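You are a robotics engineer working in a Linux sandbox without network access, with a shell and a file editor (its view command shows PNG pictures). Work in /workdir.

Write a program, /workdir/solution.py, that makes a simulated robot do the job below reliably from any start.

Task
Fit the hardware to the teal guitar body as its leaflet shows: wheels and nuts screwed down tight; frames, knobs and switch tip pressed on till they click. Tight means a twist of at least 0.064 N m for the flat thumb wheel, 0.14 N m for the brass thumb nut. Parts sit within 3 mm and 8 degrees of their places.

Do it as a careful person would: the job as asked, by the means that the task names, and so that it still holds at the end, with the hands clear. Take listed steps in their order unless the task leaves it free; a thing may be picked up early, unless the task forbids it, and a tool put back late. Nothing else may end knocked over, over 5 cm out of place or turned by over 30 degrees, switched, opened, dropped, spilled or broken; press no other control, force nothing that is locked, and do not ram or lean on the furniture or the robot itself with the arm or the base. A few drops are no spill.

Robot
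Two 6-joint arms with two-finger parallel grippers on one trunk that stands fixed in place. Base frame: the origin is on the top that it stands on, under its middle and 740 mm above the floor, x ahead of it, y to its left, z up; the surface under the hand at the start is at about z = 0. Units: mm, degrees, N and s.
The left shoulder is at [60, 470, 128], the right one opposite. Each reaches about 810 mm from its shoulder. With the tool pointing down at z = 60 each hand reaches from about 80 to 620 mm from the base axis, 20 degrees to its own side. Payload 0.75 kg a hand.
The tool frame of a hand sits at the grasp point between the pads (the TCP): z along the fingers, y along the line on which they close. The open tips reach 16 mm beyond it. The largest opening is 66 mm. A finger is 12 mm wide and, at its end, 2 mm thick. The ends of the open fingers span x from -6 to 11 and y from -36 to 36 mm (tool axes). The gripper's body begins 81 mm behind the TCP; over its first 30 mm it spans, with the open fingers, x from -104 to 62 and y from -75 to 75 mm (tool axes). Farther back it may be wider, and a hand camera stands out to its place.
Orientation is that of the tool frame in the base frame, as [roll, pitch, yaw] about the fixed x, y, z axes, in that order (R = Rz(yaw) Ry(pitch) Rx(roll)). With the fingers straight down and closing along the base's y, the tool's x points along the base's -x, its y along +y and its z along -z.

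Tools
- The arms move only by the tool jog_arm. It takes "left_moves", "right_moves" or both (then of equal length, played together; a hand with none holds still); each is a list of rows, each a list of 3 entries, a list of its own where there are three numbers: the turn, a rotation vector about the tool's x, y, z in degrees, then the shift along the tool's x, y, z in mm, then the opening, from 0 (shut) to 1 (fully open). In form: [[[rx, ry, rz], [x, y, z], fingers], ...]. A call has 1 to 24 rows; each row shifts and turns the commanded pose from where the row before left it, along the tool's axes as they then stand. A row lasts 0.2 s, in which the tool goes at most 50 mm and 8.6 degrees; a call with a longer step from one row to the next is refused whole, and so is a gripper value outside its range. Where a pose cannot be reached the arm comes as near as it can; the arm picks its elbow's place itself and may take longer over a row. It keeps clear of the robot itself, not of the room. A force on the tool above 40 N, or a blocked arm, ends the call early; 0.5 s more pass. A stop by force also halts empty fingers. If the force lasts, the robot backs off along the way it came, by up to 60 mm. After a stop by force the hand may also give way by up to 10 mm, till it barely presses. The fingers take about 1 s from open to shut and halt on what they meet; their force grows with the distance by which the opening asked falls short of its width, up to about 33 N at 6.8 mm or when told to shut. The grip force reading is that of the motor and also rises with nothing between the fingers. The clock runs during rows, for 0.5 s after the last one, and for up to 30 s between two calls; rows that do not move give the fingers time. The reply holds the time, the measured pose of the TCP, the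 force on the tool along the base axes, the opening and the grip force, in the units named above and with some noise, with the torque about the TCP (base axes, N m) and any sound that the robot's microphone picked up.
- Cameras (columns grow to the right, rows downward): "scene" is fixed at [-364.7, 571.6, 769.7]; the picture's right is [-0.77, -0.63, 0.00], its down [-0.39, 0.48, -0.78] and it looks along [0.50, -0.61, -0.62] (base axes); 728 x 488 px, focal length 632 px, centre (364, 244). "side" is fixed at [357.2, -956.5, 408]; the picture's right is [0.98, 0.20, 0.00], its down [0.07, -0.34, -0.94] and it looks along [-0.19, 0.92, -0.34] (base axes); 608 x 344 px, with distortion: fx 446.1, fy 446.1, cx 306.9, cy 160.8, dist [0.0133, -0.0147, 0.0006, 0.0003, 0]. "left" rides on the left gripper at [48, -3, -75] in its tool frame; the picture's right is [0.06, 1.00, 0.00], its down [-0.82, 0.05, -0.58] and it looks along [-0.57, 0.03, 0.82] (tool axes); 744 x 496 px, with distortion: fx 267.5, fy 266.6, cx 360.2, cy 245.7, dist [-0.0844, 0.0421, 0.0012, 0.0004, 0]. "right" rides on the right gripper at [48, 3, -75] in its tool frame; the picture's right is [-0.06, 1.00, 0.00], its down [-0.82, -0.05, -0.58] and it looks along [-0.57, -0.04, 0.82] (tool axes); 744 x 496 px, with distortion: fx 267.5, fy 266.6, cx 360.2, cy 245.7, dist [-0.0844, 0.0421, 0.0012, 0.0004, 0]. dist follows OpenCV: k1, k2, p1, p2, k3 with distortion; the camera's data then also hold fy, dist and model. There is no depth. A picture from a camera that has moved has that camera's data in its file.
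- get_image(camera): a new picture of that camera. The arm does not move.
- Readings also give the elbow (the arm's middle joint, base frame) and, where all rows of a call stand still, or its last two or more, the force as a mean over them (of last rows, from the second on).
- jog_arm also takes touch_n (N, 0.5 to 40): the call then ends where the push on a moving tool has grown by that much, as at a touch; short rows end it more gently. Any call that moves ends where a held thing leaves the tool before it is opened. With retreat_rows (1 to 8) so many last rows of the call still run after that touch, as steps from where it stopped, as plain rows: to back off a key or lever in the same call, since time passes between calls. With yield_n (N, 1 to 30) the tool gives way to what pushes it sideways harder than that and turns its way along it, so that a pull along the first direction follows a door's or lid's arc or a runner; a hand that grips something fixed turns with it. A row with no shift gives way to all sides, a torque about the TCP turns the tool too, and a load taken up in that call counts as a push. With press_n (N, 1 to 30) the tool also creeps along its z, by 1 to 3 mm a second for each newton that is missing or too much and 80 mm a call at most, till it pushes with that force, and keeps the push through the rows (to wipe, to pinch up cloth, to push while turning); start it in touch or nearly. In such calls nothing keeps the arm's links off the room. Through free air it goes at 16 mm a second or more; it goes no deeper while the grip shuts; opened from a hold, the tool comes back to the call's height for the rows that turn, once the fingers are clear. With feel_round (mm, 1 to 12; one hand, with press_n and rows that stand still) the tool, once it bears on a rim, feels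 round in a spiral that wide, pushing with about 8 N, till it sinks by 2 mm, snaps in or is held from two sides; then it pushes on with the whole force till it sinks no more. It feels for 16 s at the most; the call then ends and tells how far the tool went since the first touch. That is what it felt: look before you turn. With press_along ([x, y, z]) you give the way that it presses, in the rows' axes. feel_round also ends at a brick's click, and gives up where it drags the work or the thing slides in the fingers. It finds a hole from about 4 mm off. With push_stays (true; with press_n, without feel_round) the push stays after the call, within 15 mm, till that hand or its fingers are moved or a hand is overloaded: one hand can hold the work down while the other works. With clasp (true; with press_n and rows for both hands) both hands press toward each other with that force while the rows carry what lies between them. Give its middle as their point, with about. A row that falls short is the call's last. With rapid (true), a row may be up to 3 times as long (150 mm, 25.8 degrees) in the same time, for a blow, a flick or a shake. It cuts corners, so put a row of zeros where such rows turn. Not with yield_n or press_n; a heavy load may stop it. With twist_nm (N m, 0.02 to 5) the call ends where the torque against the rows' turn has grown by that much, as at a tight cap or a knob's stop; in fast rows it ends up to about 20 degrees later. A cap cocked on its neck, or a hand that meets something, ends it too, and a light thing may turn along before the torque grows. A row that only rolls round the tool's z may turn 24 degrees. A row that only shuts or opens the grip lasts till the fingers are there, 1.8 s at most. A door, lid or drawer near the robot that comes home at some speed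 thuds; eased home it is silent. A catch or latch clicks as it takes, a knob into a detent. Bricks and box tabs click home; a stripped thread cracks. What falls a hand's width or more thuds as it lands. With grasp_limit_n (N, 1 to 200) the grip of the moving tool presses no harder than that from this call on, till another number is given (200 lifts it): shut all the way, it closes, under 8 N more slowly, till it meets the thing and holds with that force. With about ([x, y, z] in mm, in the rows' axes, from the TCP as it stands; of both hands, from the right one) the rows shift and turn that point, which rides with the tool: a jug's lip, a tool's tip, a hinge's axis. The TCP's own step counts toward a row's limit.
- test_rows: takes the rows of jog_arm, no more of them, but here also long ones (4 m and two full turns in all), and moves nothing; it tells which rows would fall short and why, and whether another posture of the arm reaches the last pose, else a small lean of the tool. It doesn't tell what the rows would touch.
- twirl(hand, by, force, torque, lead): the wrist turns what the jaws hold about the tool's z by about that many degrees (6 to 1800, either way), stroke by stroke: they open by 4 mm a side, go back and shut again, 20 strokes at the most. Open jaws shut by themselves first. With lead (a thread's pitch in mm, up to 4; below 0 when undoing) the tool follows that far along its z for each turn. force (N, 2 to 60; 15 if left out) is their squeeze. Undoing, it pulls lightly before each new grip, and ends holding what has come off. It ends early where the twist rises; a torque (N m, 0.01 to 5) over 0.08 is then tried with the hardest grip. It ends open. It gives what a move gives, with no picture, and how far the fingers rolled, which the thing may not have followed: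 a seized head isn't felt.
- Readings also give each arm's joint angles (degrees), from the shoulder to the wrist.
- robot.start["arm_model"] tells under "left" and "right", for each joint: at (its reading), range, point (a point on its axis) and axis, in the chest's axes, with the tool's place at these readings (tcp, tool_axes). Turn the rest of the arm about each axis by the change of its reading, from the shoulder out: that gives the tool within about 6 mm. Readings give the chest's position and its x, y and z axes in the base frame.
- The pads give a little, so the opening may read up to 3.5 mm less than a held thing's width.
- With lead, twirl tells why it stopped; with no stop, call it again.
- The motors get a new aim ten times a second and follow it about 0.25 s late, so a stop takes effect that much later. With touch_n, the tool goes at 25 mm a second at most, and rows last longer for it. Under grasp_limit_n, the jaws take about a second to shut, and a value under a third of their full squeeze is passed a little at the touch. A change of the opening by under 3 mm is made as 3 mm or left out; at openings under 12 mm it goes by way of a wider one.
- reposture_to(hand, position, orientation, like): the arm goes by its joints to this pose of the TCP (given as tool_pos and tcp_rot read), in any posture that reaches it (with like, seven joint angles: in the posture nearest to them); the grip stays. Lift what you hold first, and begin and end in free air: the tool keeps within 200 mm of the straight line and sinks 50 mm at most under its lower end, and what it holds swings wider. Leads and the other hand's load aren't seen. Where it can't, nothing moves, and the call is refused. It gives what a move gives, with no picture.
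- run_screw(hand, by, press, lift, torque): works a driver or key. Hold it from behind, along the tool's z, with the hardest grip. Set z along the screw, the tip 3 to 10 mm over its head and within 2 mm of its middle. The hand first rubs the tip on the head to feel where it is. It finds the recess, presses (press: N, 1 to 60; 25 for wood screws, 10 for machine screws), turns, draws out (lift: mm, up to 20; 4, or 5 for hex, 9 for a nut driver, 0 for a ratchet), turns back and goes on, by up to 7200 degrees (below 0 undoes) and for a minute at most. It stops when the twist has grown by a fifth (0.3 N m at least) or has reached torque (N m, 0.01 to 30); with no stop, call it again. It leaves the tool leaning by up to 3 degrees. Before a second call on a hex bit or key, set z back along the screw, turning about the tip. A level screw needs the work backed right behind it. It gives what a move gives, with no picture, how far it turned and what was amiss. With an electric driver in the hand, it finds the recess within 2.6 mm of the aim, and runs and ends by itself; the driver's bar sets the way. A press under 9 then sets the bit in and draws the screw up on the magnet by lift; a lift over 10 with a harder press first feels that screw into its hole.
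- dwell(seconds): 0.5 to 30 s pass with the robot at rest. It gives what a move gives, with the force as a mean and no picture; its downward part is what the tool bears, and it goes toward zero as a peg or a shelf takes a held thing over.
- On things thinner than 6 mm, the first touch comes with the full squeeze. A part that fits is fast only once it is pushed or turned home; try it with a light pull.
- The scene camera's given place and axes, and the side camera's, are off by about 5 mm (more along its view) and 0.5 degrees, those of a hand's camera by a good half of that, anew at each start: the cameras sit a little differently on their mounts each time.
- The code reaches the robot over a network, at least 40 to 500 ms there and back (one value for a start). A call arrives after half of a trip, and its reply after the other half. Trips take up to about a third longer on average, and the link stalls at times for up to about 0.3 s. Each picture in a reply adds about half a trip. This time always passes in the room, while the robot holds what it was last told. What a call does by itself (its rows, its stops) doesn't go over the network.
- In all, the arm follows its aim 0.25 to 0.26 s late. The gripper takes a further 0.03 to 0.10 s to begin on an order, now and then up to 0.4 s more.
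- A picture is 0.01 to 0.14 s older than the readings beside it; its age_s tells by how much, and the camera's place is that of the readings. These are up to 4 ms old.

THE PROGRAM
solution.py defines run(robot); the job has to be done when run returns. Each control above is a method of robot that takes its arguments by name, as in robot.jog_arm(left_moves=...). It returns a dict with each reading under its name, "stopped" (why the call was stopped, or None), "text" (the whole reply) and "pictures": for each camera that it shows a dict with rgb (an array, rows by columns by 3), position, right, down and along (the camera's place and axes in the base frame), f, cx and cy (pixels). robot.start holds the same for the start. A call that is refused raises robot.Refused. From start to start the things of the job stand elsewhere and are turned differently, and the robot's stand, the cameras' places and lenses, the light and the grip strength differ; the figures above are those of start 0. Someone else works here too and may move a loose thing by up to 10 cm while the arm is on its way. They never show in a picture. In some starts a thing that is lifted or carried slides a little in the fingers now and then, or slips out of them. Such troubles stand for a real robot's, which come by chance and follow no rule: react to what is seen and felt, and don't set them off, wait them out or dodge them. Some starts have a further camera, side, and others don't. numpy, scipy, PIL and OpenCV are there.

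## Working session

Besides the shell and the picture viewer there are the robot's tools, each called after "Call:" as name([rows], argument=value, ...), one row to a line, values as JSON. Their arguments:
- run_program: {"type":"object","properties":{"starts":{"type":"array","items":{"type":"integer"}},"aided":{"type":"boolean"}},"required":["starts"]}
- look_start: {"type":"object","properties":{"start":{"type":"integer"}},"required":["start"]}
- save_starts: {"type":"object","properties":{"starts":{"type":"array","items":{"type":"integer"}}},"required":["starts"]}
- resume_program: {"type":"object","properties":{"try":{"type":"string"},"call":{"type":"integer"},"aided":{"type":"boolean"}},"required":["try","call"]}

Start 0 reads:
clock: 0.0
left_tool_pos: [394.1, 470.9, 201.5]
left_tcp_rot: [-180.0, -1.2, 179.9]
left_force: [0.6, 0.5, -0.1]
left_moment: [-0.01, 0.04, 0.01]
left_width: 66.0
left_grasp_force: 0.0
left_joint angles: [-0.1, -3.7, 0.0, 99.4, 0.0, 85.5, -0.3]
left_elbow: [100.1, 469.9, 430.9]
right_tool_pos: [313.5, -331.9, 325.2]
right_tcp_rot: [-179.6, -0.8, -179.9]
right_force: [0.1, -0.6, 0.4]
right_moment: [-0.02, 0.01, -0.01]
right_width: 66.0
right_grasp_force: 0.1
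right_joint angles: [28.5, -10.1, 0.0, 82.4, 0.0, 108.6, 28.4]
right_elbow: [65.0, -467.0, 434.0]
chest position: [-0.1, -0.1, 127.9]
chest axes: [[1.0, 0.0004, 0.0], [-0.0004, 1.0, 0.0], [0.0, 0.0, 1.0]]
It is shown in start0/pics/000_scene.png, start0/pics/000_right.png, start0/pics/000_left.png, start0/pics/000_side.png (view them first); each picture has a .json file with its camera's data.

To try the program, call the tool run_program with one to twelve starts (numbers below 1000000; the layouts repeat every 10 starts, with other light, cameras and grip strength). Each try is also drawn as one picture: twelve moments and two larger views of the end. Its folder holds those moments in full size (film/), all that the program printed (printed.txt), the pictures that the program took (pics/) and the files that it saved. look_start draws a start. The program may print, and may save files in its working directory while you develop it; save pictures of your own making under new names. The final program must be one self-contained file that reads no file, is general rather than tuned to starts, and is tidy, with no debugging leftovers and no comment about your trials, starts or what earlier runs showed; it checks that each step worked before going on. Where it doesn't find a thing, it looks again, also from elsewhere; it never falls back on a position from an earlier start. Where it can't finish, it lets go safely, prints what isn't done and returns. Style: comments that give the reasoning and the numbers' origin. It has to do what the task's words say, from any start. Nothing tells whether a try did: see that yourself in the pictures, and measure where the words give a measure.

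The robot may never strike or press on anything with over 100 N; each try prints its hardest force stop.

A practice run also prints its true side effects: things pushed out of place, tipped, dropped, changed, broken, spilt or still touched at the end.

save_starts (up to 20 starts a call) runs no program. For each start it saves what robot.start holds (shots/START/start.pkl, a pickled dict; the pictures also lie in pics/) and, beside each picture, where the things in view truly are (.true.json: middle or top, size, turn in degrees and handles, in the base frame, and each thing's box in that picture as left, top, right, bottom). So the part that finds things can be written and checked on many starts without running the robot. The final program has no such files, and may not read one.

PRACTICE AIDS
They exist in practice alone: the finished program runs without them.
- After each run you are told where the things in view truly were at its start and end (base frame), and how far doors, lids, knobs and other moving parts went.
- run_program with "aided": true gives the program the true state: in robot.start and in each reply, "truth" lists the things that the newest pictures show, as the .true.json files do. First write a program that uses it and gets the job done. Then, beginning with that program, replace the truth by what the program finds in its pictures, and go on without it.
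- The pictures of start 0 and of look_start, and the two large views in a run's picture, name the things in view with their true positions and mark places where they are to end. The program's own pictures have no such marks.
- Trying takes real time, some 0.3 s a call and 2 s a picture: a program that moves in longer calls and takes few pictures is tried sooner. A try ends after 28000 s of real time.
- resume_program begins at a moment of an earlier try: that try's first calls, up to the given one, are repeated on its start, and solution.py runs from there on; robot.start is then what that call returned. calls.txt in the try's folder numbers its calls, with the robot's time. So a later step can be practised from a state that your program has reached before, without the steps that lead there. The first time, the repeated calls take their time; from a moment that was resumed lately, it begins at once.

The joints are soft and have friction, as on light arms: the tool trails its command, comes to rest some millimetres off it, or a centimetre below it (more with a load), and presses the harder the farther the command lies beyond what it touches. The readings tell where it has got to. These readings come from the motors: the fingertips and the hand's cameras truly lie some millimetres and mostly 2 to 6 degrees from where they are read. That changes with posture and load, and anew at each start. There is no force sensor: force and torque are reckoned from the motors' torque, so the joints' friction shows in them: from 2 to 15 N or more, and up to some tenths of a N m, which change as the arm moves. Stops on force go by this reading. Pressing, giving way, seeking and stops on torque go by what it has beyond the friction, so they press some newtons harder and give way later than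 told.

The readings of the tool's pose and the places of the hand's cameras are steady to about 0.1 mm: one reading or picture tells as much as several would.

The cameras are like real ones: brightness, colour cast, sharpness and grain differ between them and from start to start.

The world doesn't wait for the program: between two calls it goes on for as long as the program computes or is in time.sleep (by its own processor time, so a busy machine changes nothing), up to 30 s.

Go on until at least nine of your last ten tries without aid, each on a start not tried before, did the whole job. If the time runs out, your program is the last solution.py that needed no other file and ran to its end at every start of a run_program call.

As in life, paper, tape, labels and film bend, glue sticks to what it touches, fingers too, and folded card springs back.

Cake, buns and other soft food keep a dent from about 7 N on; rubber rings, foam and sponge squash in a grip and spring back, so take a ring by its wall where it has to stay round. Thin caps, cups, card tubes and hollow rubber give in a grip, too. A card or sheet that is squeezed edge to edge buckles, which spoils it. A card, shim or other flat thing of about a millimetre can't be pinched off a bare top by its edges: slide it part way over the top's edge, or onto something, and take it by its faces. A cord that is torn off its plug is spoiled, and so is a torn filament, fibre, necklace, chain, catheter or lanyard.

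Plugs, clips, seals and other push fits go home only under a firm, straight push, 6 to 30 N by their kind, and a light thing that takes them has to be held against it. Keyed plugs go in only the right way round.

```bash
cd /workdir; ls -laR . | head -50; cat start0/pics/*.json; nproc; free -g; python3 -V
```

```text
.:
total 16
drwxr-xr-x  4 agent agent 4096 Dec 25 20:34 .
drwxr-xr-x 22 root  root  4096 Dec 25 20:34 ..
drwxr-xr-x  2 agent agent 4096 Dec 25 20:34 pics
drwxr-xr-x  3 agent agent 4096 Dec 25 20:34 start0

./pics:
total 8
drwxr-xr-x 2 agent agent 4096 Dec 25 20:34 .
drwxr-xr-x 4 agent agent 4096 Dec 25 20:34 ..

./start0:
total 12
drwxr-xr-x 3 agent agent 4096 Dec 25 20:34 .
drwxr-xr-x 4 agent agent 4096 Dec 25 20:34 ..
drwxr-xr-x 2 agent agent 4096 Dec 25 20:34 pics

./start0/pics:
total 1636
drwxr-xr-x 2 agent agent   4096 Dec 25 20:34 .
drwxr-xr-x 3 agent agent   4096 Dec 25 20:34 ..
-rw-r--r-- 1 agent agent    273 Jan  1  1970 000_left.json
-rw-r--r-- 1 agent agent 400120 Jan  1  1970 000_left.png
-rw-r--r-- 1 agent agent    276 Jan  1  1970 000_right.json
-rw-r--r-- 1 agent agent 412301 Jan  1  1970 000_right.png
-rw-r--r-- 1 agent agent    197 Jan  1  1970 000_scene.json
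-rw-r--r-- 1 agent agent 551414 Jan  1  1970 000_scene.png
-rw-r--r-- 1 agent agent    270 Jan  1  1970 000_side.json
-rw-r--r-- 1 agent agent 281385 Jan  1  1970 000_side.png
{"position": [347.4, 468.6, 277.6], "right": [-0.0593, 0.9982, -0.0013], "down": [0.8287, 0.0499, 0.5575], "along": [0.5566, 0.032, -0.8302], "f": 267.5, "cx": 360.2, "cy": 245.7, "fy": 266.6, "dist": [-0.0844, 0.0421, 0.0012, 0.0004, 0], "model": "radial", "age_s": 0.037}{"position": [267.4, -327.9, 401.7], "right": [0.0574, 0.9983, -0.0101], "down": [0.8249, -0.0417, 0.5637], "along": [0.5624, -0.0408, -0.8259], "f": 267.5, "cx": 360.2, "cy": 245.7, "fy": 266.6, "dist": [-0.0844, 0.0421, 0.0012, 0.0004, 0], "model": "radial", "age_s": 0.047}{"position": [-364.7, 571.6, 769.7], "right": [-0.7738, -0.6334, 0.0], "down": [-0.3948, 0.4822, -0.7821], "along": [0.4954, -0.6052, -0.6232], "f": 631.7, "cx": 364.0, "cy": 244.0, "age_s": 0.096}{"position": [357.2, -956.5, 408.0], "right": [0.9794, 0.202, 0.0], "down": [0.0691, -0.335, -0.9397], "along": [-0.1898, 0.9203, -0.342], "f": 446.1, "cx": 306.9, "cy": 160.8, "fy": 446.1, "dist": [0.0133, -0.0147, 0.0006, 0.0003, 0], "model": "radial", "age_s": 0.061}2
               total        used        free      shared  buff/cache   available
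Mem:               3           0           3           0           0           3
Swap:              0           0           0
Python 3.13.15
```

View /workdir/start0/pics/000_scene.png

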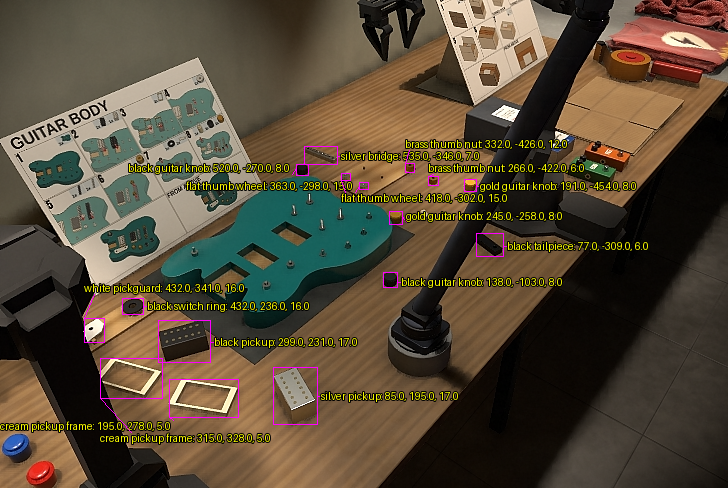

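View /workdir/start0/pics/000_right.png

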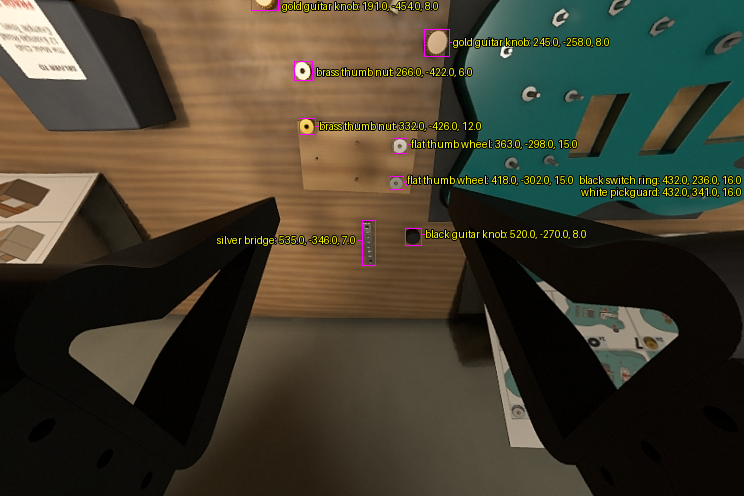

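View /workdir/start0/pics/000_left.png

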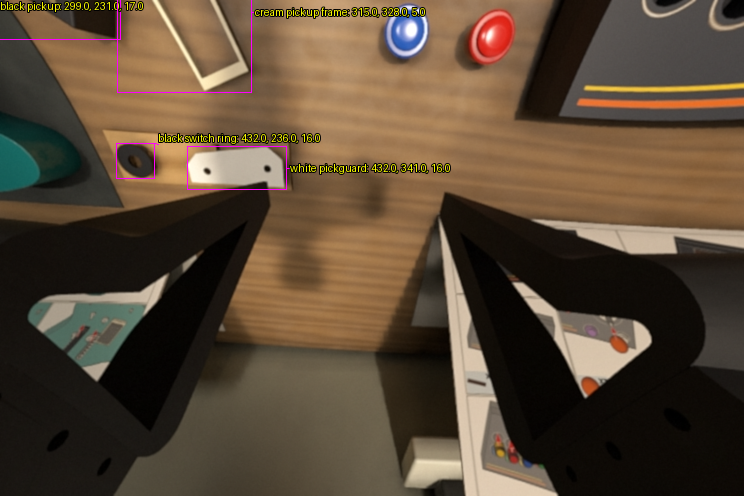

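View /workdir/start0/pics/000_side.png

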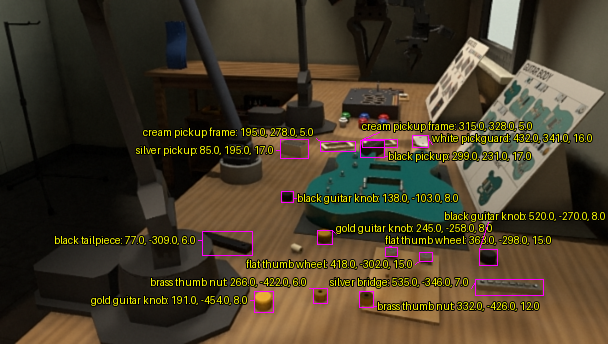

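Call:
save_starts(starts=[0,1,2,3,4,5,6,7,8,9,10,11,12,13,14,15,16,17,18,19])

```text
shots/0: start.pkl, pics/000_scene.true.json, pics/000_right.true.json, pics/000_left.true.json, pics/000_side.true.json
shots/1: start.pkl, pics/000_scene.true.json, pics/000_right.true.json, pics/000_left.true.json, pics/000_side.true.json
shots/2: start.pkl, pics/000_scene.true.json, pics/000_right.true.json, pics/000_left.true.json, pics/000_side.true.json
shots/3: start.pkl, pics/000_scene.true.json, pics/000_right.true.json, pics/000_left.true.json, pics/000_side.true.json
shots/4: start.pkl, pics/000_scene.true.json, pics/000_right.true.json, pics/000_left.true.json, pics/000_side.true.json
shots/5: start.pkl, pics/000_scene.true.json, pics/000_right.true.json, pics/000_left.true.json, pics/000_side.true.json
shots/6: start.pkl, pics/000_scene.true.json, pics/000_right.true.json, pics/000_left.true.json, pics/000_side.true.json
shots/7: start.pkl, pics/000_scene.true.json, pics/000_right.true.json, pics/000_left.true.json, pics/000_side.true.json
shots/8: start.pkl, pics/000_scene.true.json, pics/000_right.true.json, pics/000_left.true.json, pics/000_side.true.json
shots/9: start.pkl, pics/000_scene.true.json, pics/000_right.true.json, pics/000_left.true.json, pics/000_side.true.json
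shots/10: start.pkl, pics/000_scene.true.json, pics/000_right.true.json, pics/000_left.true.json, pics/000_side.true.json
shots/11: start.pkl, pics/000_scene.true.json, pics/000_right.true.json, pics/000_left.true.json, pics/000_side.true.json
shots/12: start.pkl, pics/000_scene.true.json, pics/000_right.true.json, pics/000_left.true.json, pics/000_side.true.json
shots/13: start.pkl, pics/000_scene.true.json, pics/000_right.true.json, pics/000_left.true.json, pics/000_side.true.json
shots/14: start.pkl, pics/000_scene.true.json, pics/000_right.true.json, pics/000_left.true.json, pics/000_side.true.json
shots/15: start.pkl, pics/000_scene.true.json, pics/000_right.true.json, pics/000_left.true.json, pics/000_side.true.json
shots/16: start.pkl, pics/000_scene.true.json, pics/000_right.true.json, pics/000_left.true.json, pics/000_side.true.json
shots/17: start.pkl, pics/000_scene.true.json, pics/000_right.true.json, pics/000_left.true.json, pics/000_side.true.json
shots/18: start.pkl, pics/000_scene.true.json, pics/000_right.true.json, pics/000_left.true.json, pics/000_side.true.json
shots/19: start.pkl, pics/000_scene.true.json, pics/000_right.true.json, pics/000_left.true.json, pics/000_side.true.json
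```

Call:
look_start(start=1)

```text
clock: 0.0
left_tool_pos: [340.8, 91.4, 223.3]
left_tcp_rot: [179.0, -0.7, 179.7]
left_force: [0.4, -0.3, 0.7]
left_moment: [0.04, -0.01, -0.02]
left_width: 66.0
left_grasp_force: 0.0
left_joint angles: [53.5, 24.7, 0.0, 56.2, 0.0, 100.3, 53.1]
left_elbow: [167.0, 326.0, 376.0]
right_tool_pos: [332.5, -253.5, 225.1]
right_tcp_rot: [-179.3, -0.9, -179.9]
right_force: [-0.3, 0.0, -0.1]
right_moment: [0.04, -0.03, 0.04]
right_width: 66.0
right_grasp_force: 0.1
right_joint angles: [38.4, -1.4, 0.0, 92.3, 0.1, 90.3, 38.2]
right_elbow: [100.8, -438.0, 429.0]
chest position: [-0.0, -0.1, 127.9]
chest axes: [[1.0, 0.0, 0.0], [0.0, 1.0, 0.0], [0.0, 0.0, 1.0]]
pictures: runs/002_start1/pics/000_scene.png, runs/002_start1/pics/000_right.png, runs/002_start1/pics/000_left.png, runs/002_start1/pics/000_side.png
```

```bash
cd /workdir; ls shots/0 shots/0/pics; cat shots/0/pics/000_scene.true.json; echo; python3 -c "
import pickle
d=pickle.load(open('shots/0/start.pkl','rb'))
for k,v in d.items():
    if k=='pictures':
        for c,p in v.items(): print(c,{a:(b if a!='rgb' else b.shape) for a,b in p.items()})
    else: print(k,repr(v))
"; pip list 2>/dev/null
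```

```text
shots/0:
pics
start.pkl

shots/0/pics:
000_left.json
000_left.png
000_left.true.json
000_right.json
000_right.png
000_right.true.json
000_scene.json
000_scene.png
000_scene.true.json
000_side.json
000_side.png
000_side.true.json
{"time_s": 0.0, "things": [{"name": "silver pickup", "centre": [85.0, 195.0, 17.0], "size": [38.0, 70.0, 34.0], "yaw": 68.0, "tilt": 0, "foot_top_z": [0.0, 34.0], "box": [273, 367, 317, 424]}, {"name": "black pickup", "centre": [299.0, 231.0, 17.0], "size": [38.0, 70.0, 34.0], "yaw": -29.0, "tilt": 0, "foot_top_z": [0.0, 34.0], "box": [158, 320, 210, 362]}, {"name": "silver bridge", "centre": [535.0, -346.0, 7.0], "size": [14.0, 90.0, 14.0], "yaw": 93.0, "tilt": 0, "foot_top_z": [0.0, 14.0], "box": [304, 146, 337, 164]}, {"name": "black tailpiece", "centre": [77.0, -309.0, 6.0], "size": [19.0, 104.0, 12.0], "yaw": -106.0, "tilt": 0, "foot_top_z": [0.0, 12.0], "box": [476, 233, 503, 256]}, {"name": "black switch ring", "centre": [432.0, 236.0, 16.0], "size": [35.0, 35.0, 3.0], "yaw": -91.0, "tilt": 0, "foot_top_z": [14.0, 17.0], "box": [122, 298, 143, 314]}, {"name": "white pickguard", "centre": [432.0, 341.0, 16.0], "size": [100.0, 41.0, 3.0], "yaw": -91.0, "tilt": 0, "foot_top_z": [14.0, 17.0], "box": [84, 318, 104, 342]}, {"name": "cream pickup frame", "centre": [195.0, 278.0, 5.0], "size": [47.0, 90.0, 9.0], "yaw": -61.0, "tilt": 0, "foot_top_z": [0.0, 9.0], "box": [169, 379, 238, 417]}, {"name": "cream pickup frame", "centre": [315.0, 328.0, 5.0], "size": [47.0, 90.0, 9.0], "yaw": -68.0, "tilt": 0, "foot_top_z": [0.0, 9.0], "box": [100, 358, 162, 398]}, {"name": "flat thumb wheel", "centre": [363.0, -298.0, 15.0], "size": [19.0, 19.0, 6.0], "yaw": -94.0, "tilt": 0, "foot_top_z": [12.0, 18.0], "box": [359, 182, 368, 189]}, {"name":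 "brass thumb nut", "centre": [266.0, -422.0, 6.0], "size": [19.0, 19.0, 12.0], "yaw": -98.0, "tilt": 0, "foot_top_z": [0.0, 12.0], "box": [428, 176, 438, 185]}, {"name": "flat thumb wheel", "centre": [418.0, -302.0, 15.0], "size": [19.0, 19.0, 6.0], "yaw": -94.0, "tilt": 0, "foot_top_z": [12.0, 18.0], "box": [341, 173, 350, 180]}, {"name": "brass thumb nut", "centre": [332.0, -426.0, 12.0], "size": [19.0, 19.0, 12.0], "yaw": 137.0, "tilt": 0, "foot_top_z": [6.0, 18.0], "box": [405, 163, 414, 172]}, {"name": "gold guitar knob", "centre": [191.0, -454.0, 8.0], "size": [25.0, 25.0, 16.0], "yaw": -104.0, "tilt": 0, "foot_top_z": [0.0, 16.0], "box": [464, 179, 476, 191]}, {"name": "gold guitar knob", "centre": [245.0, -258.0, 8.0], "size": [25.0, 25.0, 16.0], "yaw": -179.0, "tilt": 0, "foot_top_z": [0.0, 16.0], "box": [389, 211, 402, 224]}, {"name": "black guitar knob", "centre": [138.0, -103.0, 8.0], "size": [25.0, 25.0, 16.0], "yaw": 57.0, "tilt": 0, "foot_top_z": [0.0, 16.0], "box": [383, 272, 397, 287]}, {"name": "black guitar knob", "centre": [520.0, -270.0, 8.0], "size": [25.0, 25.0, 16.0], "yaw": 73.0, "tilt": 0, "foot_top_z": [0.0, 16.0], "box": [296, 164, 308, 175]}]}
stopped None
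text 'clock: 0.0\nleft_tool_pos: [394.1, 470.9, 201.5]\nleft_tcp_rot: [-180.0, -1.2, 179.9]\nleft_force: [0.6, 0.5, -0.1]\nleft_moment: [-0.01, 0.04, 0.01]\nleft_width: 66.0\nleft_grasp_force: 0.0\nleft_joint angles: [-0.1, -3.7, 0.0, 99.4, 0.0, 85.5, -0.3]\nleft_elbow: [100.1, 469.9, 430.9]\nright_tool_pos: [313.5, -331.9, 325.2]\nright_tcp_rot: [-179.6, -0.8, -179.9]\nright_force: [0.1, -0.6, 0.4]\nright_moment: [-0.02, 0.01, -0.01]\nright_width: 66.0\nright_grasp_force: 0.1\nright_joint angles: [28.5, -10.1, 0.0, 82.4, 0.0, 108.6, 28.4]\nright_elbow: [65.0, -467.0, 434.0]\nchest position: [-0.1, -0.1, 127.9]\nchest axes: [[1.0, 0.0004, 0.0], [-0.0004, 1.0, 0.0], [0.0, 0.0, 1.0]]'
clock 0.0
left_tool_pos [394.1, 470.9, 201.5]
left_tcp_rot [-180.0, -1.2, 179.9]
left_force [0.6, 0.5, -0.1]
left_moment [-0.01, 0.04, 0.01]
left_width 66.0
left_grasp_force 0.0
left_joint angles [-0.1, -3.7, 0.0, 99.4, 0.0, 85.5, -0.3]
left_elbow [100.1, 469.9, 430.9]
right_tool_pos [313.5, -331.9, 325.2]
right_tcp_rot [-179.6, -0.8, -179.9]
right_force [0.1, -0.6, 0.4]
right_moment [-0.02, 0.01, -0.01]
right_width 66.0
right_grasp_force 0.1
right_joint angles [28.5, -10.1, 0.0, 82.4, 0.0, 108.6, 28.4]
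right_elbow [65.0, -467.0, 434.0]
chest position [-0.1, -0.1, 127.9]
chest axes [[1.0, 0.0004, 0.0], [-0.0004, 1.0, 0.0], [0.0, 0.0, 1.0]]
scene {'position': array([-364.7,  571.6,  769.7]), 'right': array([-0.7738, -0.6334,  0.    ]), 'down': array([-0.3948,  0.4822, -0.7821]), 'along': array([ 0.4954, -0.6052, -0.6232]), 'f': 631.7, 'cx': 364.0, 'cy': 244.0, 'age_s': 0.096, 'rgb': (488, 728, 3)}
right {'position': array([ 267.4, -327.9,  401.7]), 'right': array([ 0.0574,  0.9983, -0.0101]), 'down': array([ 0.8249, -0.0417,  0.5637]), 'along': array([ 0.5624, -0.0408, -0.8259]), 'f': 267.5, 'cx': 360.2, 'cy': 245.7, 'fy': 266.6, 'dist': array([-0.0844,  0.0421,  0.0012,  0.0004,  0.    ]), 'model': 'radial', 'age_s': 0.047, 'rgb': (496, 744, 3)}
left {'position': array([347.4, 468.6, 277.6]), 'right': array([-0.0593,  0.9982, -0.0013]), 'down': array([0.8287, 0.0499, 0.5575]), 'along': array([ 0.5566,  0.032 , -0.8302]), 'f': 267.5, 'cx': 360.2, 'cy': 245.7, 'fy': 266.6, 'dist': array([-0.0844,  0.0421,  0.0012,  0.0004,  0.    ]), 'model': 'radial', 'age_s': 0.037, 'rgb': (496, 744, 3)}
side {'position': array([ 357.2, -956.5,  408. ]), 'right': array([0.9794, 0.202 , 0.    ]), 'down': array([ 0.0691, -0.335 , -0.9397]), 'along': array([-0.1898,  0.9203, -0.342 ]), 'f': 446.1, 'cx': 306.9, 'cy': 160.8, 'fy': 446.1, 'dist': array([ 0.0133, -0.0147,  0.0006,  0.0003,  0.    ]), 'model': 'radial', 'age_s': 0.061, 'rgb': (344, 608, 3)}
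arm_model {'left': {'at': [-0.13, -3.69, 0.0, 99.42, 0.02, 85.49, -0.3], 'range': [[-175.0, 175.0], [-104.0, 70.0], [0.0, 0.0], [2.0, 178.0], [-175.0, 175.0], [-105.0, 126.0], [-175.0, 175.0]], 'point': [[60.0, 470.0, -48.0], [60.0, 470.0, 0.0], [60.0, 470.0, 0.0], [100.1, 470.1, 303.2], [299.1, 470.5, 283.3], [398.6, 470.8, 273.3], [396.4, 470.7, 168.6]], 'axis': [[0.0, 0.0, -1.0], [-0.0023, 1.0, 0.0], [0.0, 0.0, 0.0], [-0.0023, 1.0, 0.0], [-0.995, -0.0023, 0.0998], [-0.0023, 1.0, -0.0003], [0.0213, 0.0004, 0.9998]], 'slides': [False, False, False, False, False, False, False], 'tcp': [394.4, 470.7, 73.6], 'tool_axes': [[-0.9998, 0.0021, 0.0205], [0.0021, 1.0, -0.0004], [-0.0205, -0.0004, -0.9998]]}, 'right': {'at': [28.54, -10.1, 0.0, 82.41, 0.03, 108.64, 28.45], 'range': [[-175.0, 175.0], [-104.0, 70.0], [0.0, 0.0], [2.0, 178.0], [-175.0, 175.0], [-105.0, 126.0], [-175.0, 175.0]], 'point': [[60.0, -470.0, -48.0], [60.0, -470.0, 0.0], [60.0, -470.0, 0.0], [65.3, -467.1, 305.8], [232.6, -376.1, 366.6], [316.3, -330.6, 397.0], [314.8, -331.4, 292.3]], 'axis': [[0.0, 0.0, 1.0], [-0.4778, 0.8785, 0.0], [0.0, 0.0, 0.0], [-0.4778, 0.8785, 0.0], [0.8369, 0.4552, 0.304], [-0.478, 0.8784, 0.0004], [-0.0147, -0.0075, -0.9999]], 'slides': [False, False, False, False, False, False, False], 'tcp': [313.5, -332.1, 197.3], 'tool_axes': [[-0.9999, -0.0009, 0.0139], [-0.001, 1.0, -0.0075], [-0.0139, -0.0075, -0.9999]]}}
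```

View /workdir/runs/002_start1/pics/000_scene.png

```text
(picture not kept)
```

```bash
cd /workdir; mkdir -p tmp; cat > tmp/mont.py <<'E'
import cv2, numpy as np, sys, pickle
def mont(ims, cols, w=None):
    h=max(i.shape[0] for i in ims); ww=max(i.shape[1] for i in ims)
    rows=(len(ims)+cols-1)//cols
    M=np.zeros((rows*h,cols*ww,3),np.uint8)
    for k,i in enumerate(ims):
        M[k//cols*h:k//cols*h+i.shape[0],k%cols*ww:k%cols*ww+i.shape[1]]=i
    return M
E
python3 -c "
import sys; sys.path.insert(0,'tmp')
from mont import *
for s in range(20):
    d=pickle.load(open(f'shots/{s}/start.pkl','rb'))
    print(s,{c:(p['rgb'].shape[:2],p['position'].round().tolist(),p['f']) for c,p in d['pictures'].items() if c in('scene','side')}, d['left_tool_pos'],d['right_tool_pos'],d['pictures']['left']['f'],d['pictures']['left']['rgb'].shape, d['chest position'])
for g,rng in enumerate([range(0,4),range(4,8),range(8,12)]):
    ims=[pickle.load(open(f'shots/{s}/start.pkl','rb'))['pictures']['scene']['rgb'][...,::-1] for s in rng]
    cv2.imwrite(f'tmp/scenes{g}.png',mont(ims,2))
"; python3 -c "import cv2,scipy,numpy,PIL; print(cv2.__version__,scipy.__version__,numpy.__version__)"; python3 -c "import torch" ; python3 -c "import mujoco"; python3 -c "import sklearn"; python3 -c "import matplotlib"; which gcc g++
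```

```text
0 {'scene': ((488, 728), [-365.0, 572.0, 770.0], 631.7), 'side': ((344, 608), [357.0, -956.0, 408.0], 446.1)} [394.1, 470.9, 201.5] [313.5, -331.9, 325.2] 267.5 (496, 744, 3) [-0.1, -0.1, 127.9]
1 {'scene': ((488, 728), [581.0, -875.0, 457.0], 568.4), 'side': ((344, 608), [-280.0, -1102.0, 556.0], 485.3)} [340.8, 91.4, 223.3] [332.5, -253.5, 225.1] 267.5 (496, 744, 3) [-0.0, -0.1, 127.9]
2 {'scene': ((488, 728), [-197.0, -442.0, 1037.0], 548.6), 'side': ((344, 608), [359.0, -1002.0, 439.0], 470.3)} [396.1, 470.2, 270.6] [334.6, -388.2, 277.7] 267.5 (496, 744, 3) [-0.1, 0.1, 128.0]
3 {'scene': ((488, 728), [388.0, -48.0, 1475.0], 670.4), 'side': ((344, 608), [-214.0, -1162.0, 632.0], 485.3)} [288.0, 8.9, 221.8] [389.0, -368.9, 260.7] 267.5 (496, 744, 3) [-0.1, 0.1, 128.0]
4 {'scene': ((488, 728), [-85.0, -330.0, 1472.0], 670.4), 'side': ((344, 608), [522.0, 915.0, 413.0], 424.2)} [287.4, 12.7, 221.9] [358.6, -443.5, 284.6] 267.5 (496, 744, 3) [-0.0, 0.1, 128.0]
5 {'scene': ((488, 728), [-142.0, 128.0, 1430.0], 670.4), 'side': ((344, 608), [-188.0, 797.0, 431.0], 485.3)} [287.6, 7.0, 222.7] [358.0, -416.6, 269.7] 267.5 (496, 744, 3) [-0.1, -0.1, 128.1]
6 {'scene': ((488, 728), [317.0, -1005.0, 329.0], 670.4), 'side': ((344, 608), [-471.0, 1407.0, 822.0], 485.3)} [348.9, 48.2, 221.9] [292.2, -300.0, 339.7] 267.5 (496, 744, 3) [0.2, -0.1, 128.0]
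7 {'scene': ((488, 728), [-172.0, 180.0, 1100.0], 540.4), 'side': ((344, 608), [343.0, -970.0, 337.0], 449.4)} [396.4, 469.6, 298.8] [306.1, -286.1, 306.6] 267.5 (496, 744, 3) [-0.1, 0.1, 127.9]
8 {'scene': ((488, 728), [-113.0, 14.0, 1132.0], 443.4), 'side': ((344, 608), [-359.0, -1172.0, 584.0], 485.3)} [394.0, 469.0, 201.6] [272.1, -351.5, 322.2] 267.5 (496, 744, 3) [-0.1, 0.0, 128.0]
9 {'scene': ((488, 728), [318.0, -1001.0, 437.0], 653.0), 'side': ((344, 608), [-428.0, 1070.0, 705.0], 485.3)} [287.1, 15.1, 222.0] [338.0, -342.3, 296.8] 267.5 (496, 744, 3) [-0.2, -0.0, 128.1]
10 {'scene': ((488, 728), [-321.0, 483.0, 880.0], 611.6), 'side': ((344, 608), [230.0, -1296.0, 543.0], 485.3)} [395.5, 470.6, 247.0] [369.4, -394.8, 254.3] 267.5 (496, 744, 3) [-0.0, -0.0, 128.0]
11 {'scene': ((488, 728), [-73.0, 13.0, 1069.0], 588.7), 'side': ((344, 608), [308.0, -907.0, 481.0], 485.3)} [347.7, 57.7, 222.1] [329.6, -258.4, 276.5] 267.5 (496, 744, 3) [-0.1, -0.1, 128.0]
12 {'scene': ((488, 728), [529.0, -975.0, 384.0], 601.2), 'side': ((344, 608), [-448.0, 783.0, 364.0], 485.3)} [394.4, 470.3, 202.3] [292.8, -375.0, 318.7] 267.5 (496, 744, 3) [0.2, -0.1, 127.9]
13 {'scene': ((488, 728), [-260.0, 34.0, 1377.0], 670.4), 'side': ((344, 608), [528.0, -864.0, 548.0], 434.6)} [287.6, 21.3, 222.4] [294.7, -297.5, 306.0] 267.5 (496, 744, 3) [0.0, -0.2, 127.8]
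14 {'scene': ((488, 728), [-141.0, -172.0, 1487.0], 670.4), 'side': ((344, 608), [92.0, -989.0, 408.0], 485.3)} [287.1, 20.1, 221.9] [318.9, -416.7, 295.5] 267.5 (496, 744, 3) [-0.0, 0.0, 128.0]
15 {'scene': ((488, 728), [-90.0, 130.0, 1448.0], 670.4), 'side': ((344, 608), [165.0, -963.0, 366.0], 485.3)} [351.5, 33.0, 225.5] [296.9, -295.0, 300.3] 267.5 (496, 744, 3) [-0.0, 0.1, 128.0]
16 {'scene': ((488, 728), [215.0, -151.0, 1163.0], 487.9), 'side': ((344, 608), [-94.0, 842.0, 466.0], 485.3)} [288.1, 1.1, 225.9] [280.9, -215.7, 319.7] 267.5 (496, 744, 3) [0.0, 0.0, 127.9]
17 {'scene': ((488, 728), [388.0, -930.0, 500.0], 560.9), 'side': ((344, 608), [-4.0, 886.0, 500.0], 484.2)} [286.9, 14.2, 222.1] [312.0, -367.8, 266.7] 267.5 (496, 744, 3) [0.0, -0.1, 128.1]
18 {'scene': ((488, 728), [368.0, -965.0, 492.0], 631.3), 'side': ((344, 608), [-350.0, -841.0, 492.0], 485.3)} [287.4, 8.8, 221.9] [343.7, -397.5, 304.7] 267.5 (496, 744, 3) [0.1, 0.1, 128.1]
19 {'scene': ((488, 728), [280.0, -993.0, 481.0], 642.9), 'side': ((344, 608), [-406.0, 1131.0, 582.0], 485.3)} [286.3, 24.1, 222.3] [315.4, -275.7, 312.6] 267.5 (496, 744, 3) [0.0, -0.2, 127.9]
4.12.0 1.16.1 2.3.5Traceback (most recent call last):
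  File "<string>", line 1, in <module>
    import torch
ModuleNotFoundError: No module named 'torch'
Traceback (most recent call last):
  File "<string>", line 1, in <module>
    import sklearn
ModuleNotFoundError: No module named 'sklearn'
Traceback (most recent call last):
  File "<string>", line 1, in <module>
    import matplotlib
ModuleNotFoundError: No module named 'matplotlib'
which: no gcc in (/usr/local/sbin:/usr/local/bin:/usr/sbin:/usr/bin:/sbin:/bin)
which: no g++ in (/usr/local/sbin:/usr/local/bin:/usr/sbin:/usr/bin:/sbin:/bin)
```

View /workdir/tmp/scenes0.png

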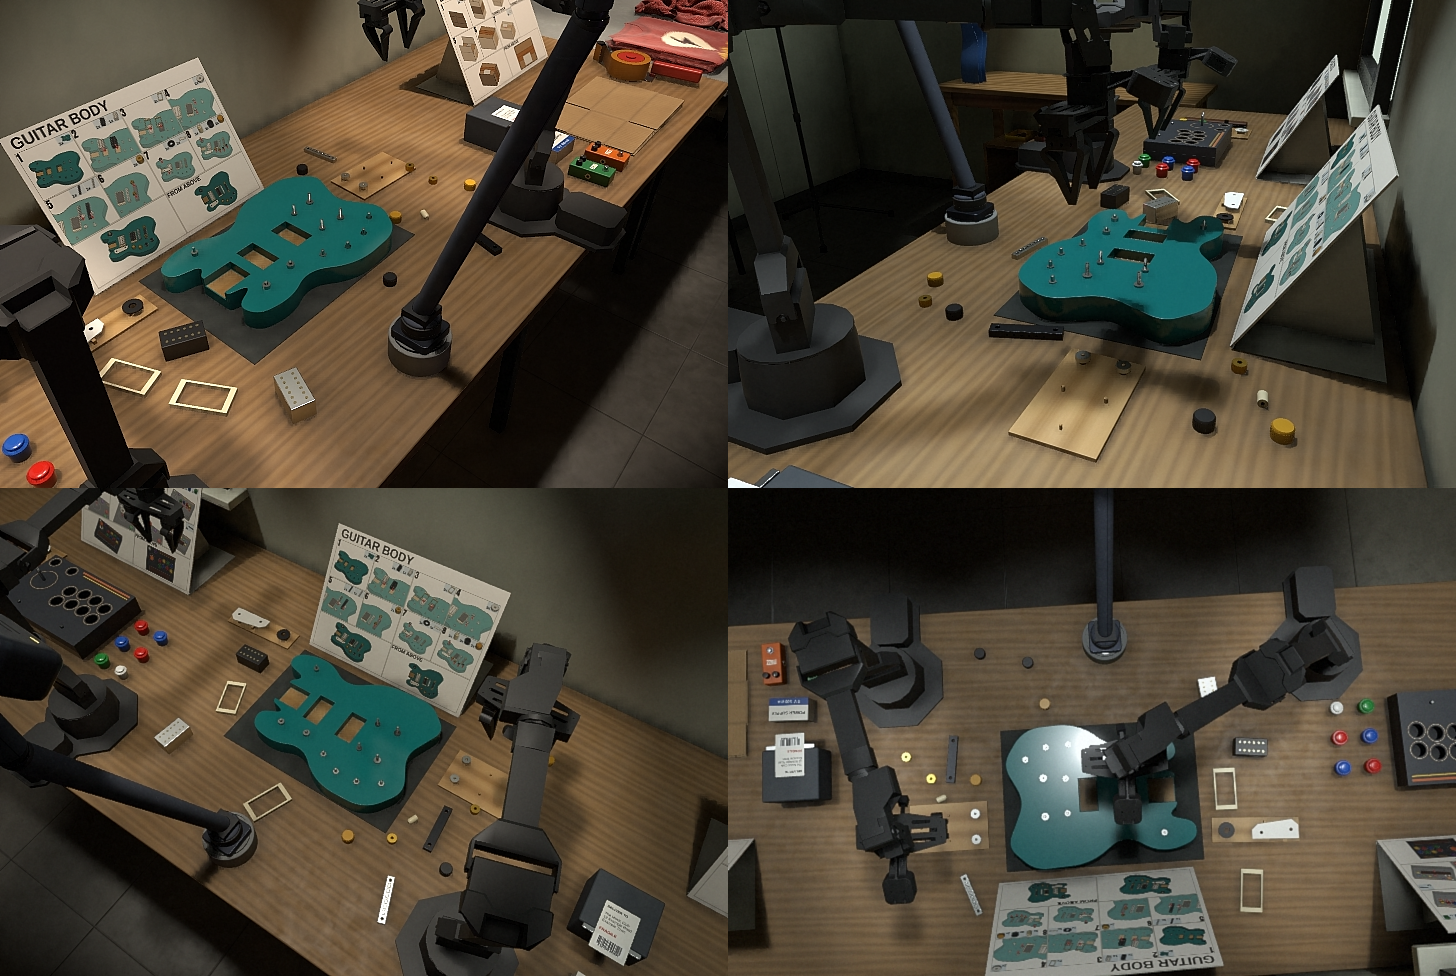

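View /workdir/tmp/scenes1.png

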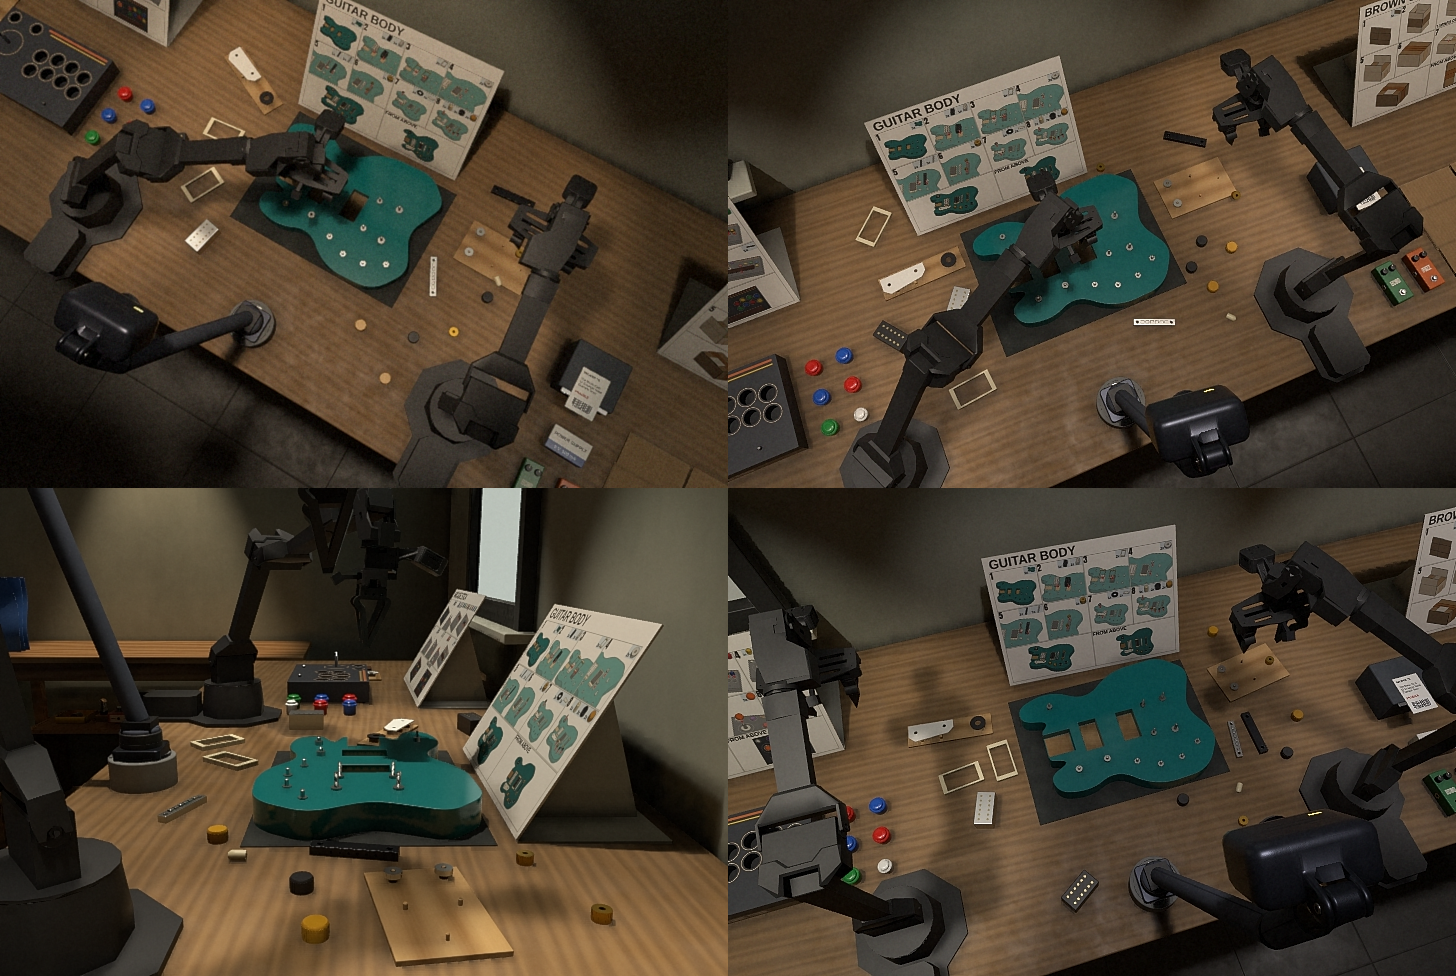

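View /workdir/tmp/scenes2.png

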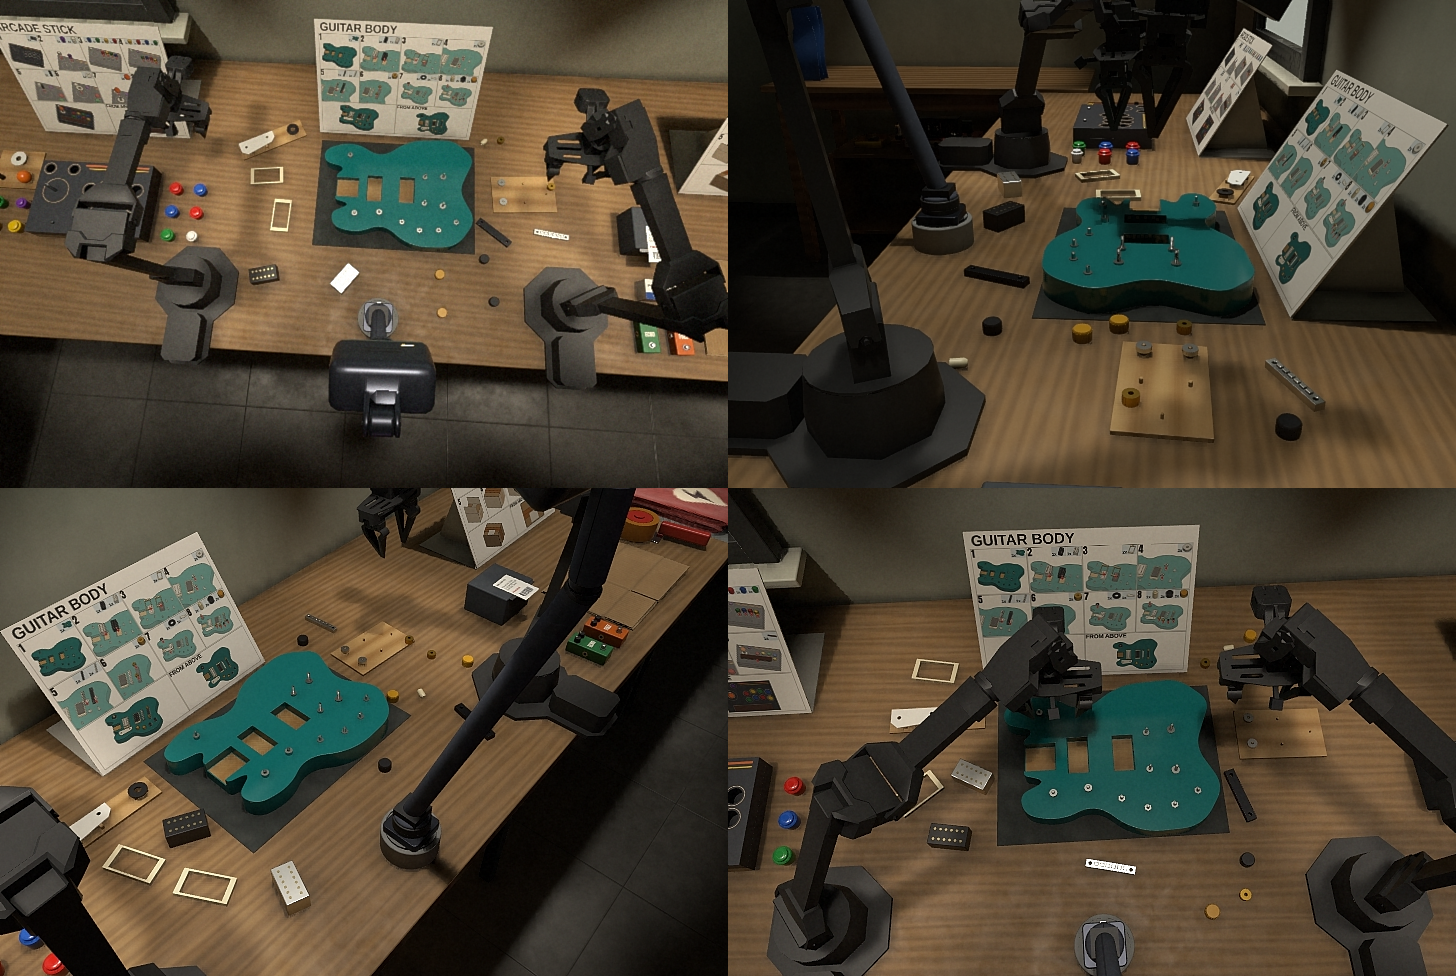

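```bash
cd /workdir; python3 -c "
import json,glob
for s in range(12):
    T={}
    for f in glob.glob(f'shots/{s}/pics/*.true.json'):
        j=json.load(open(f))
        for t in j['things']:
            T[(t['name'],tuple(t['centre']))]=t
        ks=set(j)-{'time_s','things'}
        if ks: print(ks)
    print('start',s,len(T))
    print('   '+'; '.join(f\"{k[0].replace('guitar ','').replace('thumb ','')} {[int(v) for v in k[1]]} y{t['yaw']:.0f}\"+(f' t{t[\"tilt\"]} {t[\"size\"]}' if t['tilt'] or 'tip' in k[0] else '') for k,t in sorted(T.items())))
"
```

```text
start 0 16
   black knob [138, -103, 8] y57; black knob [520, -270, 8] y73; black pickup [299, 231, 17] y-29; black switch ring [432, 236, 16] y-91; black tailpiece [77, -309, 6] y-106; brass nut [266, -422, 6] y-98; brass nut [332, -426, 12] y137; cream pickup frame [195, 278, 5] y-61; cream pickup frame [315, 328, 5] y-68; flat wheel [363, -298, 15] y-94; flat wheel [418, -302, 15] y-94; gold knob [191, -454, 8] y-104; gold knob [245, -258, 8] y-179; silver bridge [535, -346, 7] y93; silver pickup [85, 195, 17] y68; white pickguard [432, 341, 16] y-91
start 1 16
   black knob [133, -267, 8] y-155; black knob [521, -364, 8] y-93; black pickup [203, 268, 17] y-9; black switch ring [450, 240, 16] y-90; black tailpiece [255, -274, 6] y-74; brass nut [72, -254, 6] y99; brass nut [544, -247, 6] y-36; cream pickup frame [294, 336, 5] y-142; cream pickup frame [558, 315, 5] y170; flat wheel [355, -311, 15] y-92; flat wheel [410, -313, 15] y-92; gold knob [47, -192, 8] y-124; gold knob [604, -350, 8] y-155; silver bridge [135, -21, 7] y168; silver pickup [317, 229, 17] y-28; white pickguard [449, 345, 16] y-90
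start 2 16
   black knob [183, -383, 8] y148; black knob [545, -349, 8] y35; black pickup [390, 264, 17] y2; black switch ring [496, 251, 16] y-88; black tailpiece [250, -329, 6] y-86; brass nut [180, -263, 6] y-74; brass nut [328, -373, 6] y16; cream pickup frame [109, -3, 5] y-113; cream pickup frame [276, 237, 5] y-67; flat wheel [365, -305, 15] y-90; flat wheel [420, -305, 15] y-90; gold knob [136, -186, 8] y-154; gold knob [520, -454, 8] y127; silver bridge [71, -316, 7] y-71; silver pickup [120, 267, 17] y-97; white pickguard [490, 356, 16] y-88
start 3 16
   black knob [9, -281, 8] y-73; black knob [36, -175, 8] y-143; black pickup [259, 302, 17] y-7; black switch ring [434, 235, 16] y-93; black tailpiece [242, -353, 6] y-96; brass nut [231, -453, 6] y74; brass nut [283, -399, 6] y103; cream pickup frame [345, 242, 5] y-91; cream pickup frame [566, 279, 5] y84; flat wheel [365, -305, 15] y-90; flat wheel [420, -305, 15] y-90; gold knob [133, -142, 8] y61; gold knob [291, -302, 8] y-88; silver bridge [537, -322, 7] y-69; silver pickup [136, 221, 17] y-84; white pickguard [438, 340, 16] y-93
start 4 16
   black knob [152, -317, 8] y23; black knob [312, -416, 8] y13; black pickup [263, 373, 17] y-59; black switch ring [479, 267, 16] y-116; black tailpiece [552, -360, 6] y5; brass nut [206, -387, 6] y111; brass nut [437, -433, 12] y139; cream pickup frame [218, 280, 5] y65; cream pickup frame [354, 309, 5] y6; flat wheel [381, -333, 15] y-91; flat wheel [436, -333, 15] y-91; gold knob [45, -307, 8] y28; gold knob [118, -204, 8] y89; silver bridge [294, -290, 7] y-63; silver pickup [112, 203, 17] y78; white pickguard [524, 362, 16] y-116
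start 5 16
   black knob [213, -268, 8] y-172; black knob [261, -317, 8] y140; black pickup [317, 393, 17] y-52; black switch ring [438, 228, 16] y-88; black tailpiece [515, -398, 6] y144; brass nut [333, -442, 10] y66 t32 [19.0, 19.0, 12.0]; brass nut [523, -179, 6] y-91; cream pickup frame [147, 273, 5] y6; cream pickup frame [585, 360, 5] y-134; flat wheel [365, -305, 15] y-90; flat wheel [420, -305, 15] y-90; gold knob [154, -292, 8] y107; gold knob [221, -373, 8] y99; silver bridge [131, -138, 7] y157; silver pickup [330, 239, 17] y-125; white pickguard [433, 333, 16] y-88
start 6 16
   black knob [27, -316, 8] y139; black knob [267, -354, 8] y-40; black pickup [566, 329, 17] y13; black switch ring [367, 238, 16] y-116; black tailpiece [322, -268, 6] y-101; brass nut [516, -291, 6] y-20; brass nut [556, -419, 6] y-85; cream pickup frame [69, 235, 5] y-50; cream pickup frame [113, 111, 5] y-130; flat wheel [362, -347, 15] y-82; flat wheel [416, -339, 15] y-82; gold knob [155, -223, 8] y-96; gold knob [285, -445, 8] y-165; silver bridge [89, -123, 7] y156; silver pickup [227, 369, 17] y91; white pickguard [411, 333, 16] y-116
start 7 16
   black knob [151, -120, 8] y11; black knob [189, -380, 8] y-100; black pickup [29, 142, 17] y-146; black switch ring [453, 262, 16] y-96; black tailpiece [256, -332, 6] y-89; brass nut [72, -223, 6] y127; brass nut [423, -446, 12] y-120; cream pickup frame [336, 323, 5] y-174; cream pickup frame [352, 229, 5] y-86; flat wheel [377, -333, 15] y-80; flat wheel [432, -324, 15] y-80; gold knob [268, -444, 8] y-33; gold knob [546, -351, 8] y-14; silver bridge [254, -284, 7] y-100; silver pickup [244, 285, 17] y-107; white pickguard [463, 366, 16] y-96
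start 8 16
   black knob [63, -291, 8] y115; black knob [172, -267, 8] y-52; black pickup [95, 297, 17] y-166; black switch ring [516, 269, 16] y-63; black tailpiece [247, -293, 6] y143; brass nut [384, -447, 12] y-165; brass nut [519, -317, 6] y167; cream pickup frame [262, 274, 5] y-91; cream pickup frame [375, 327, 5] y6; flat wheel [332, -317, 15] y-87; flat wheel [387, -314, 15] y-87; gold knob [27, -160, 8] y134; gold knob [124, -153, 8] y-51; silver bridge [249, -443, 7] y172; silver pickup [96, 89, 17] y-127; white pickguard [467, 361, 16] y-63
start 9 16
   black knob [140, -280, 8] y-59; black knob [478, -459, 8] y-63; black pickup [87, 90, 17] y-35; black switch ring [504, 258, 16] y-111; black tailpiece [116, -132, 6] y70; brass nut [319, -426, 12] y142; brass nut [387, -266, 6] y-103; cream pickup frame [240, 384, 5] y112; cream pickup frame [289, 255, 5] y94; flat wheel [334, -330, 15] y-93; flat wheel [389, -333, 15] y-93; gold knob [257, -292, 8] y-178; gold knob [303, -266, 8] y-24; silver bridge [501, -380, 7] y24; silver pickup [64, 274, 17] y21; white pickguard [540, 356, 16] y-111
start 10 16
   black knob [138, -103, 8] y57; black knob [520, -270, 8] y73; black pickup [299, 230, 17] y-29; black switch ring [432, 236, 16] y-91; black tailpiece [76, -309, 6] y-106; brass nut [266, -422, 6] y-98; brass nut [332, -426, 12] y137; cream pickup frame [195, 278, 5] y-61; cream pickup frame [315, 327, 5] y-68; flat wheel [363, -299, 15] y-94; flat wheel [418, -302, 15] y-94; gold knob [191, -454, 8] y-104; gold knob [245, -258, 8] y-179; silver bridge [535, -346, 7] y93; silver pickup [85, 195, 17] y68; white pickguard [432, 341, 16] y-91
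start 11 16
   black knob [133, -267, 8] y-155; black knob [521, -364, 8] y-93; black pickup [203, 268, 17] y-9; black switch ring [450, 240, 16] y-90; black tailpiece [255, -274, 6] y-74; brass nut [72, -254, 6] y99; brass nut [544, -246, 6] y-36; cream pickup frame [293, 336, 5] y-142; cream pickup frame [558, 315, 5] y170; flat wheel [355, -311, 15] y-92; flat wheel [410, -313, 15] y-92; gold knob [47, -192, 8] y-124; gold knob [604, -350, 8] y-155; silver bridge [135, -20, 7] y168; silver pickup [317, 229, 17] y-28; white pickguard [448, 345, 16] y-90
```

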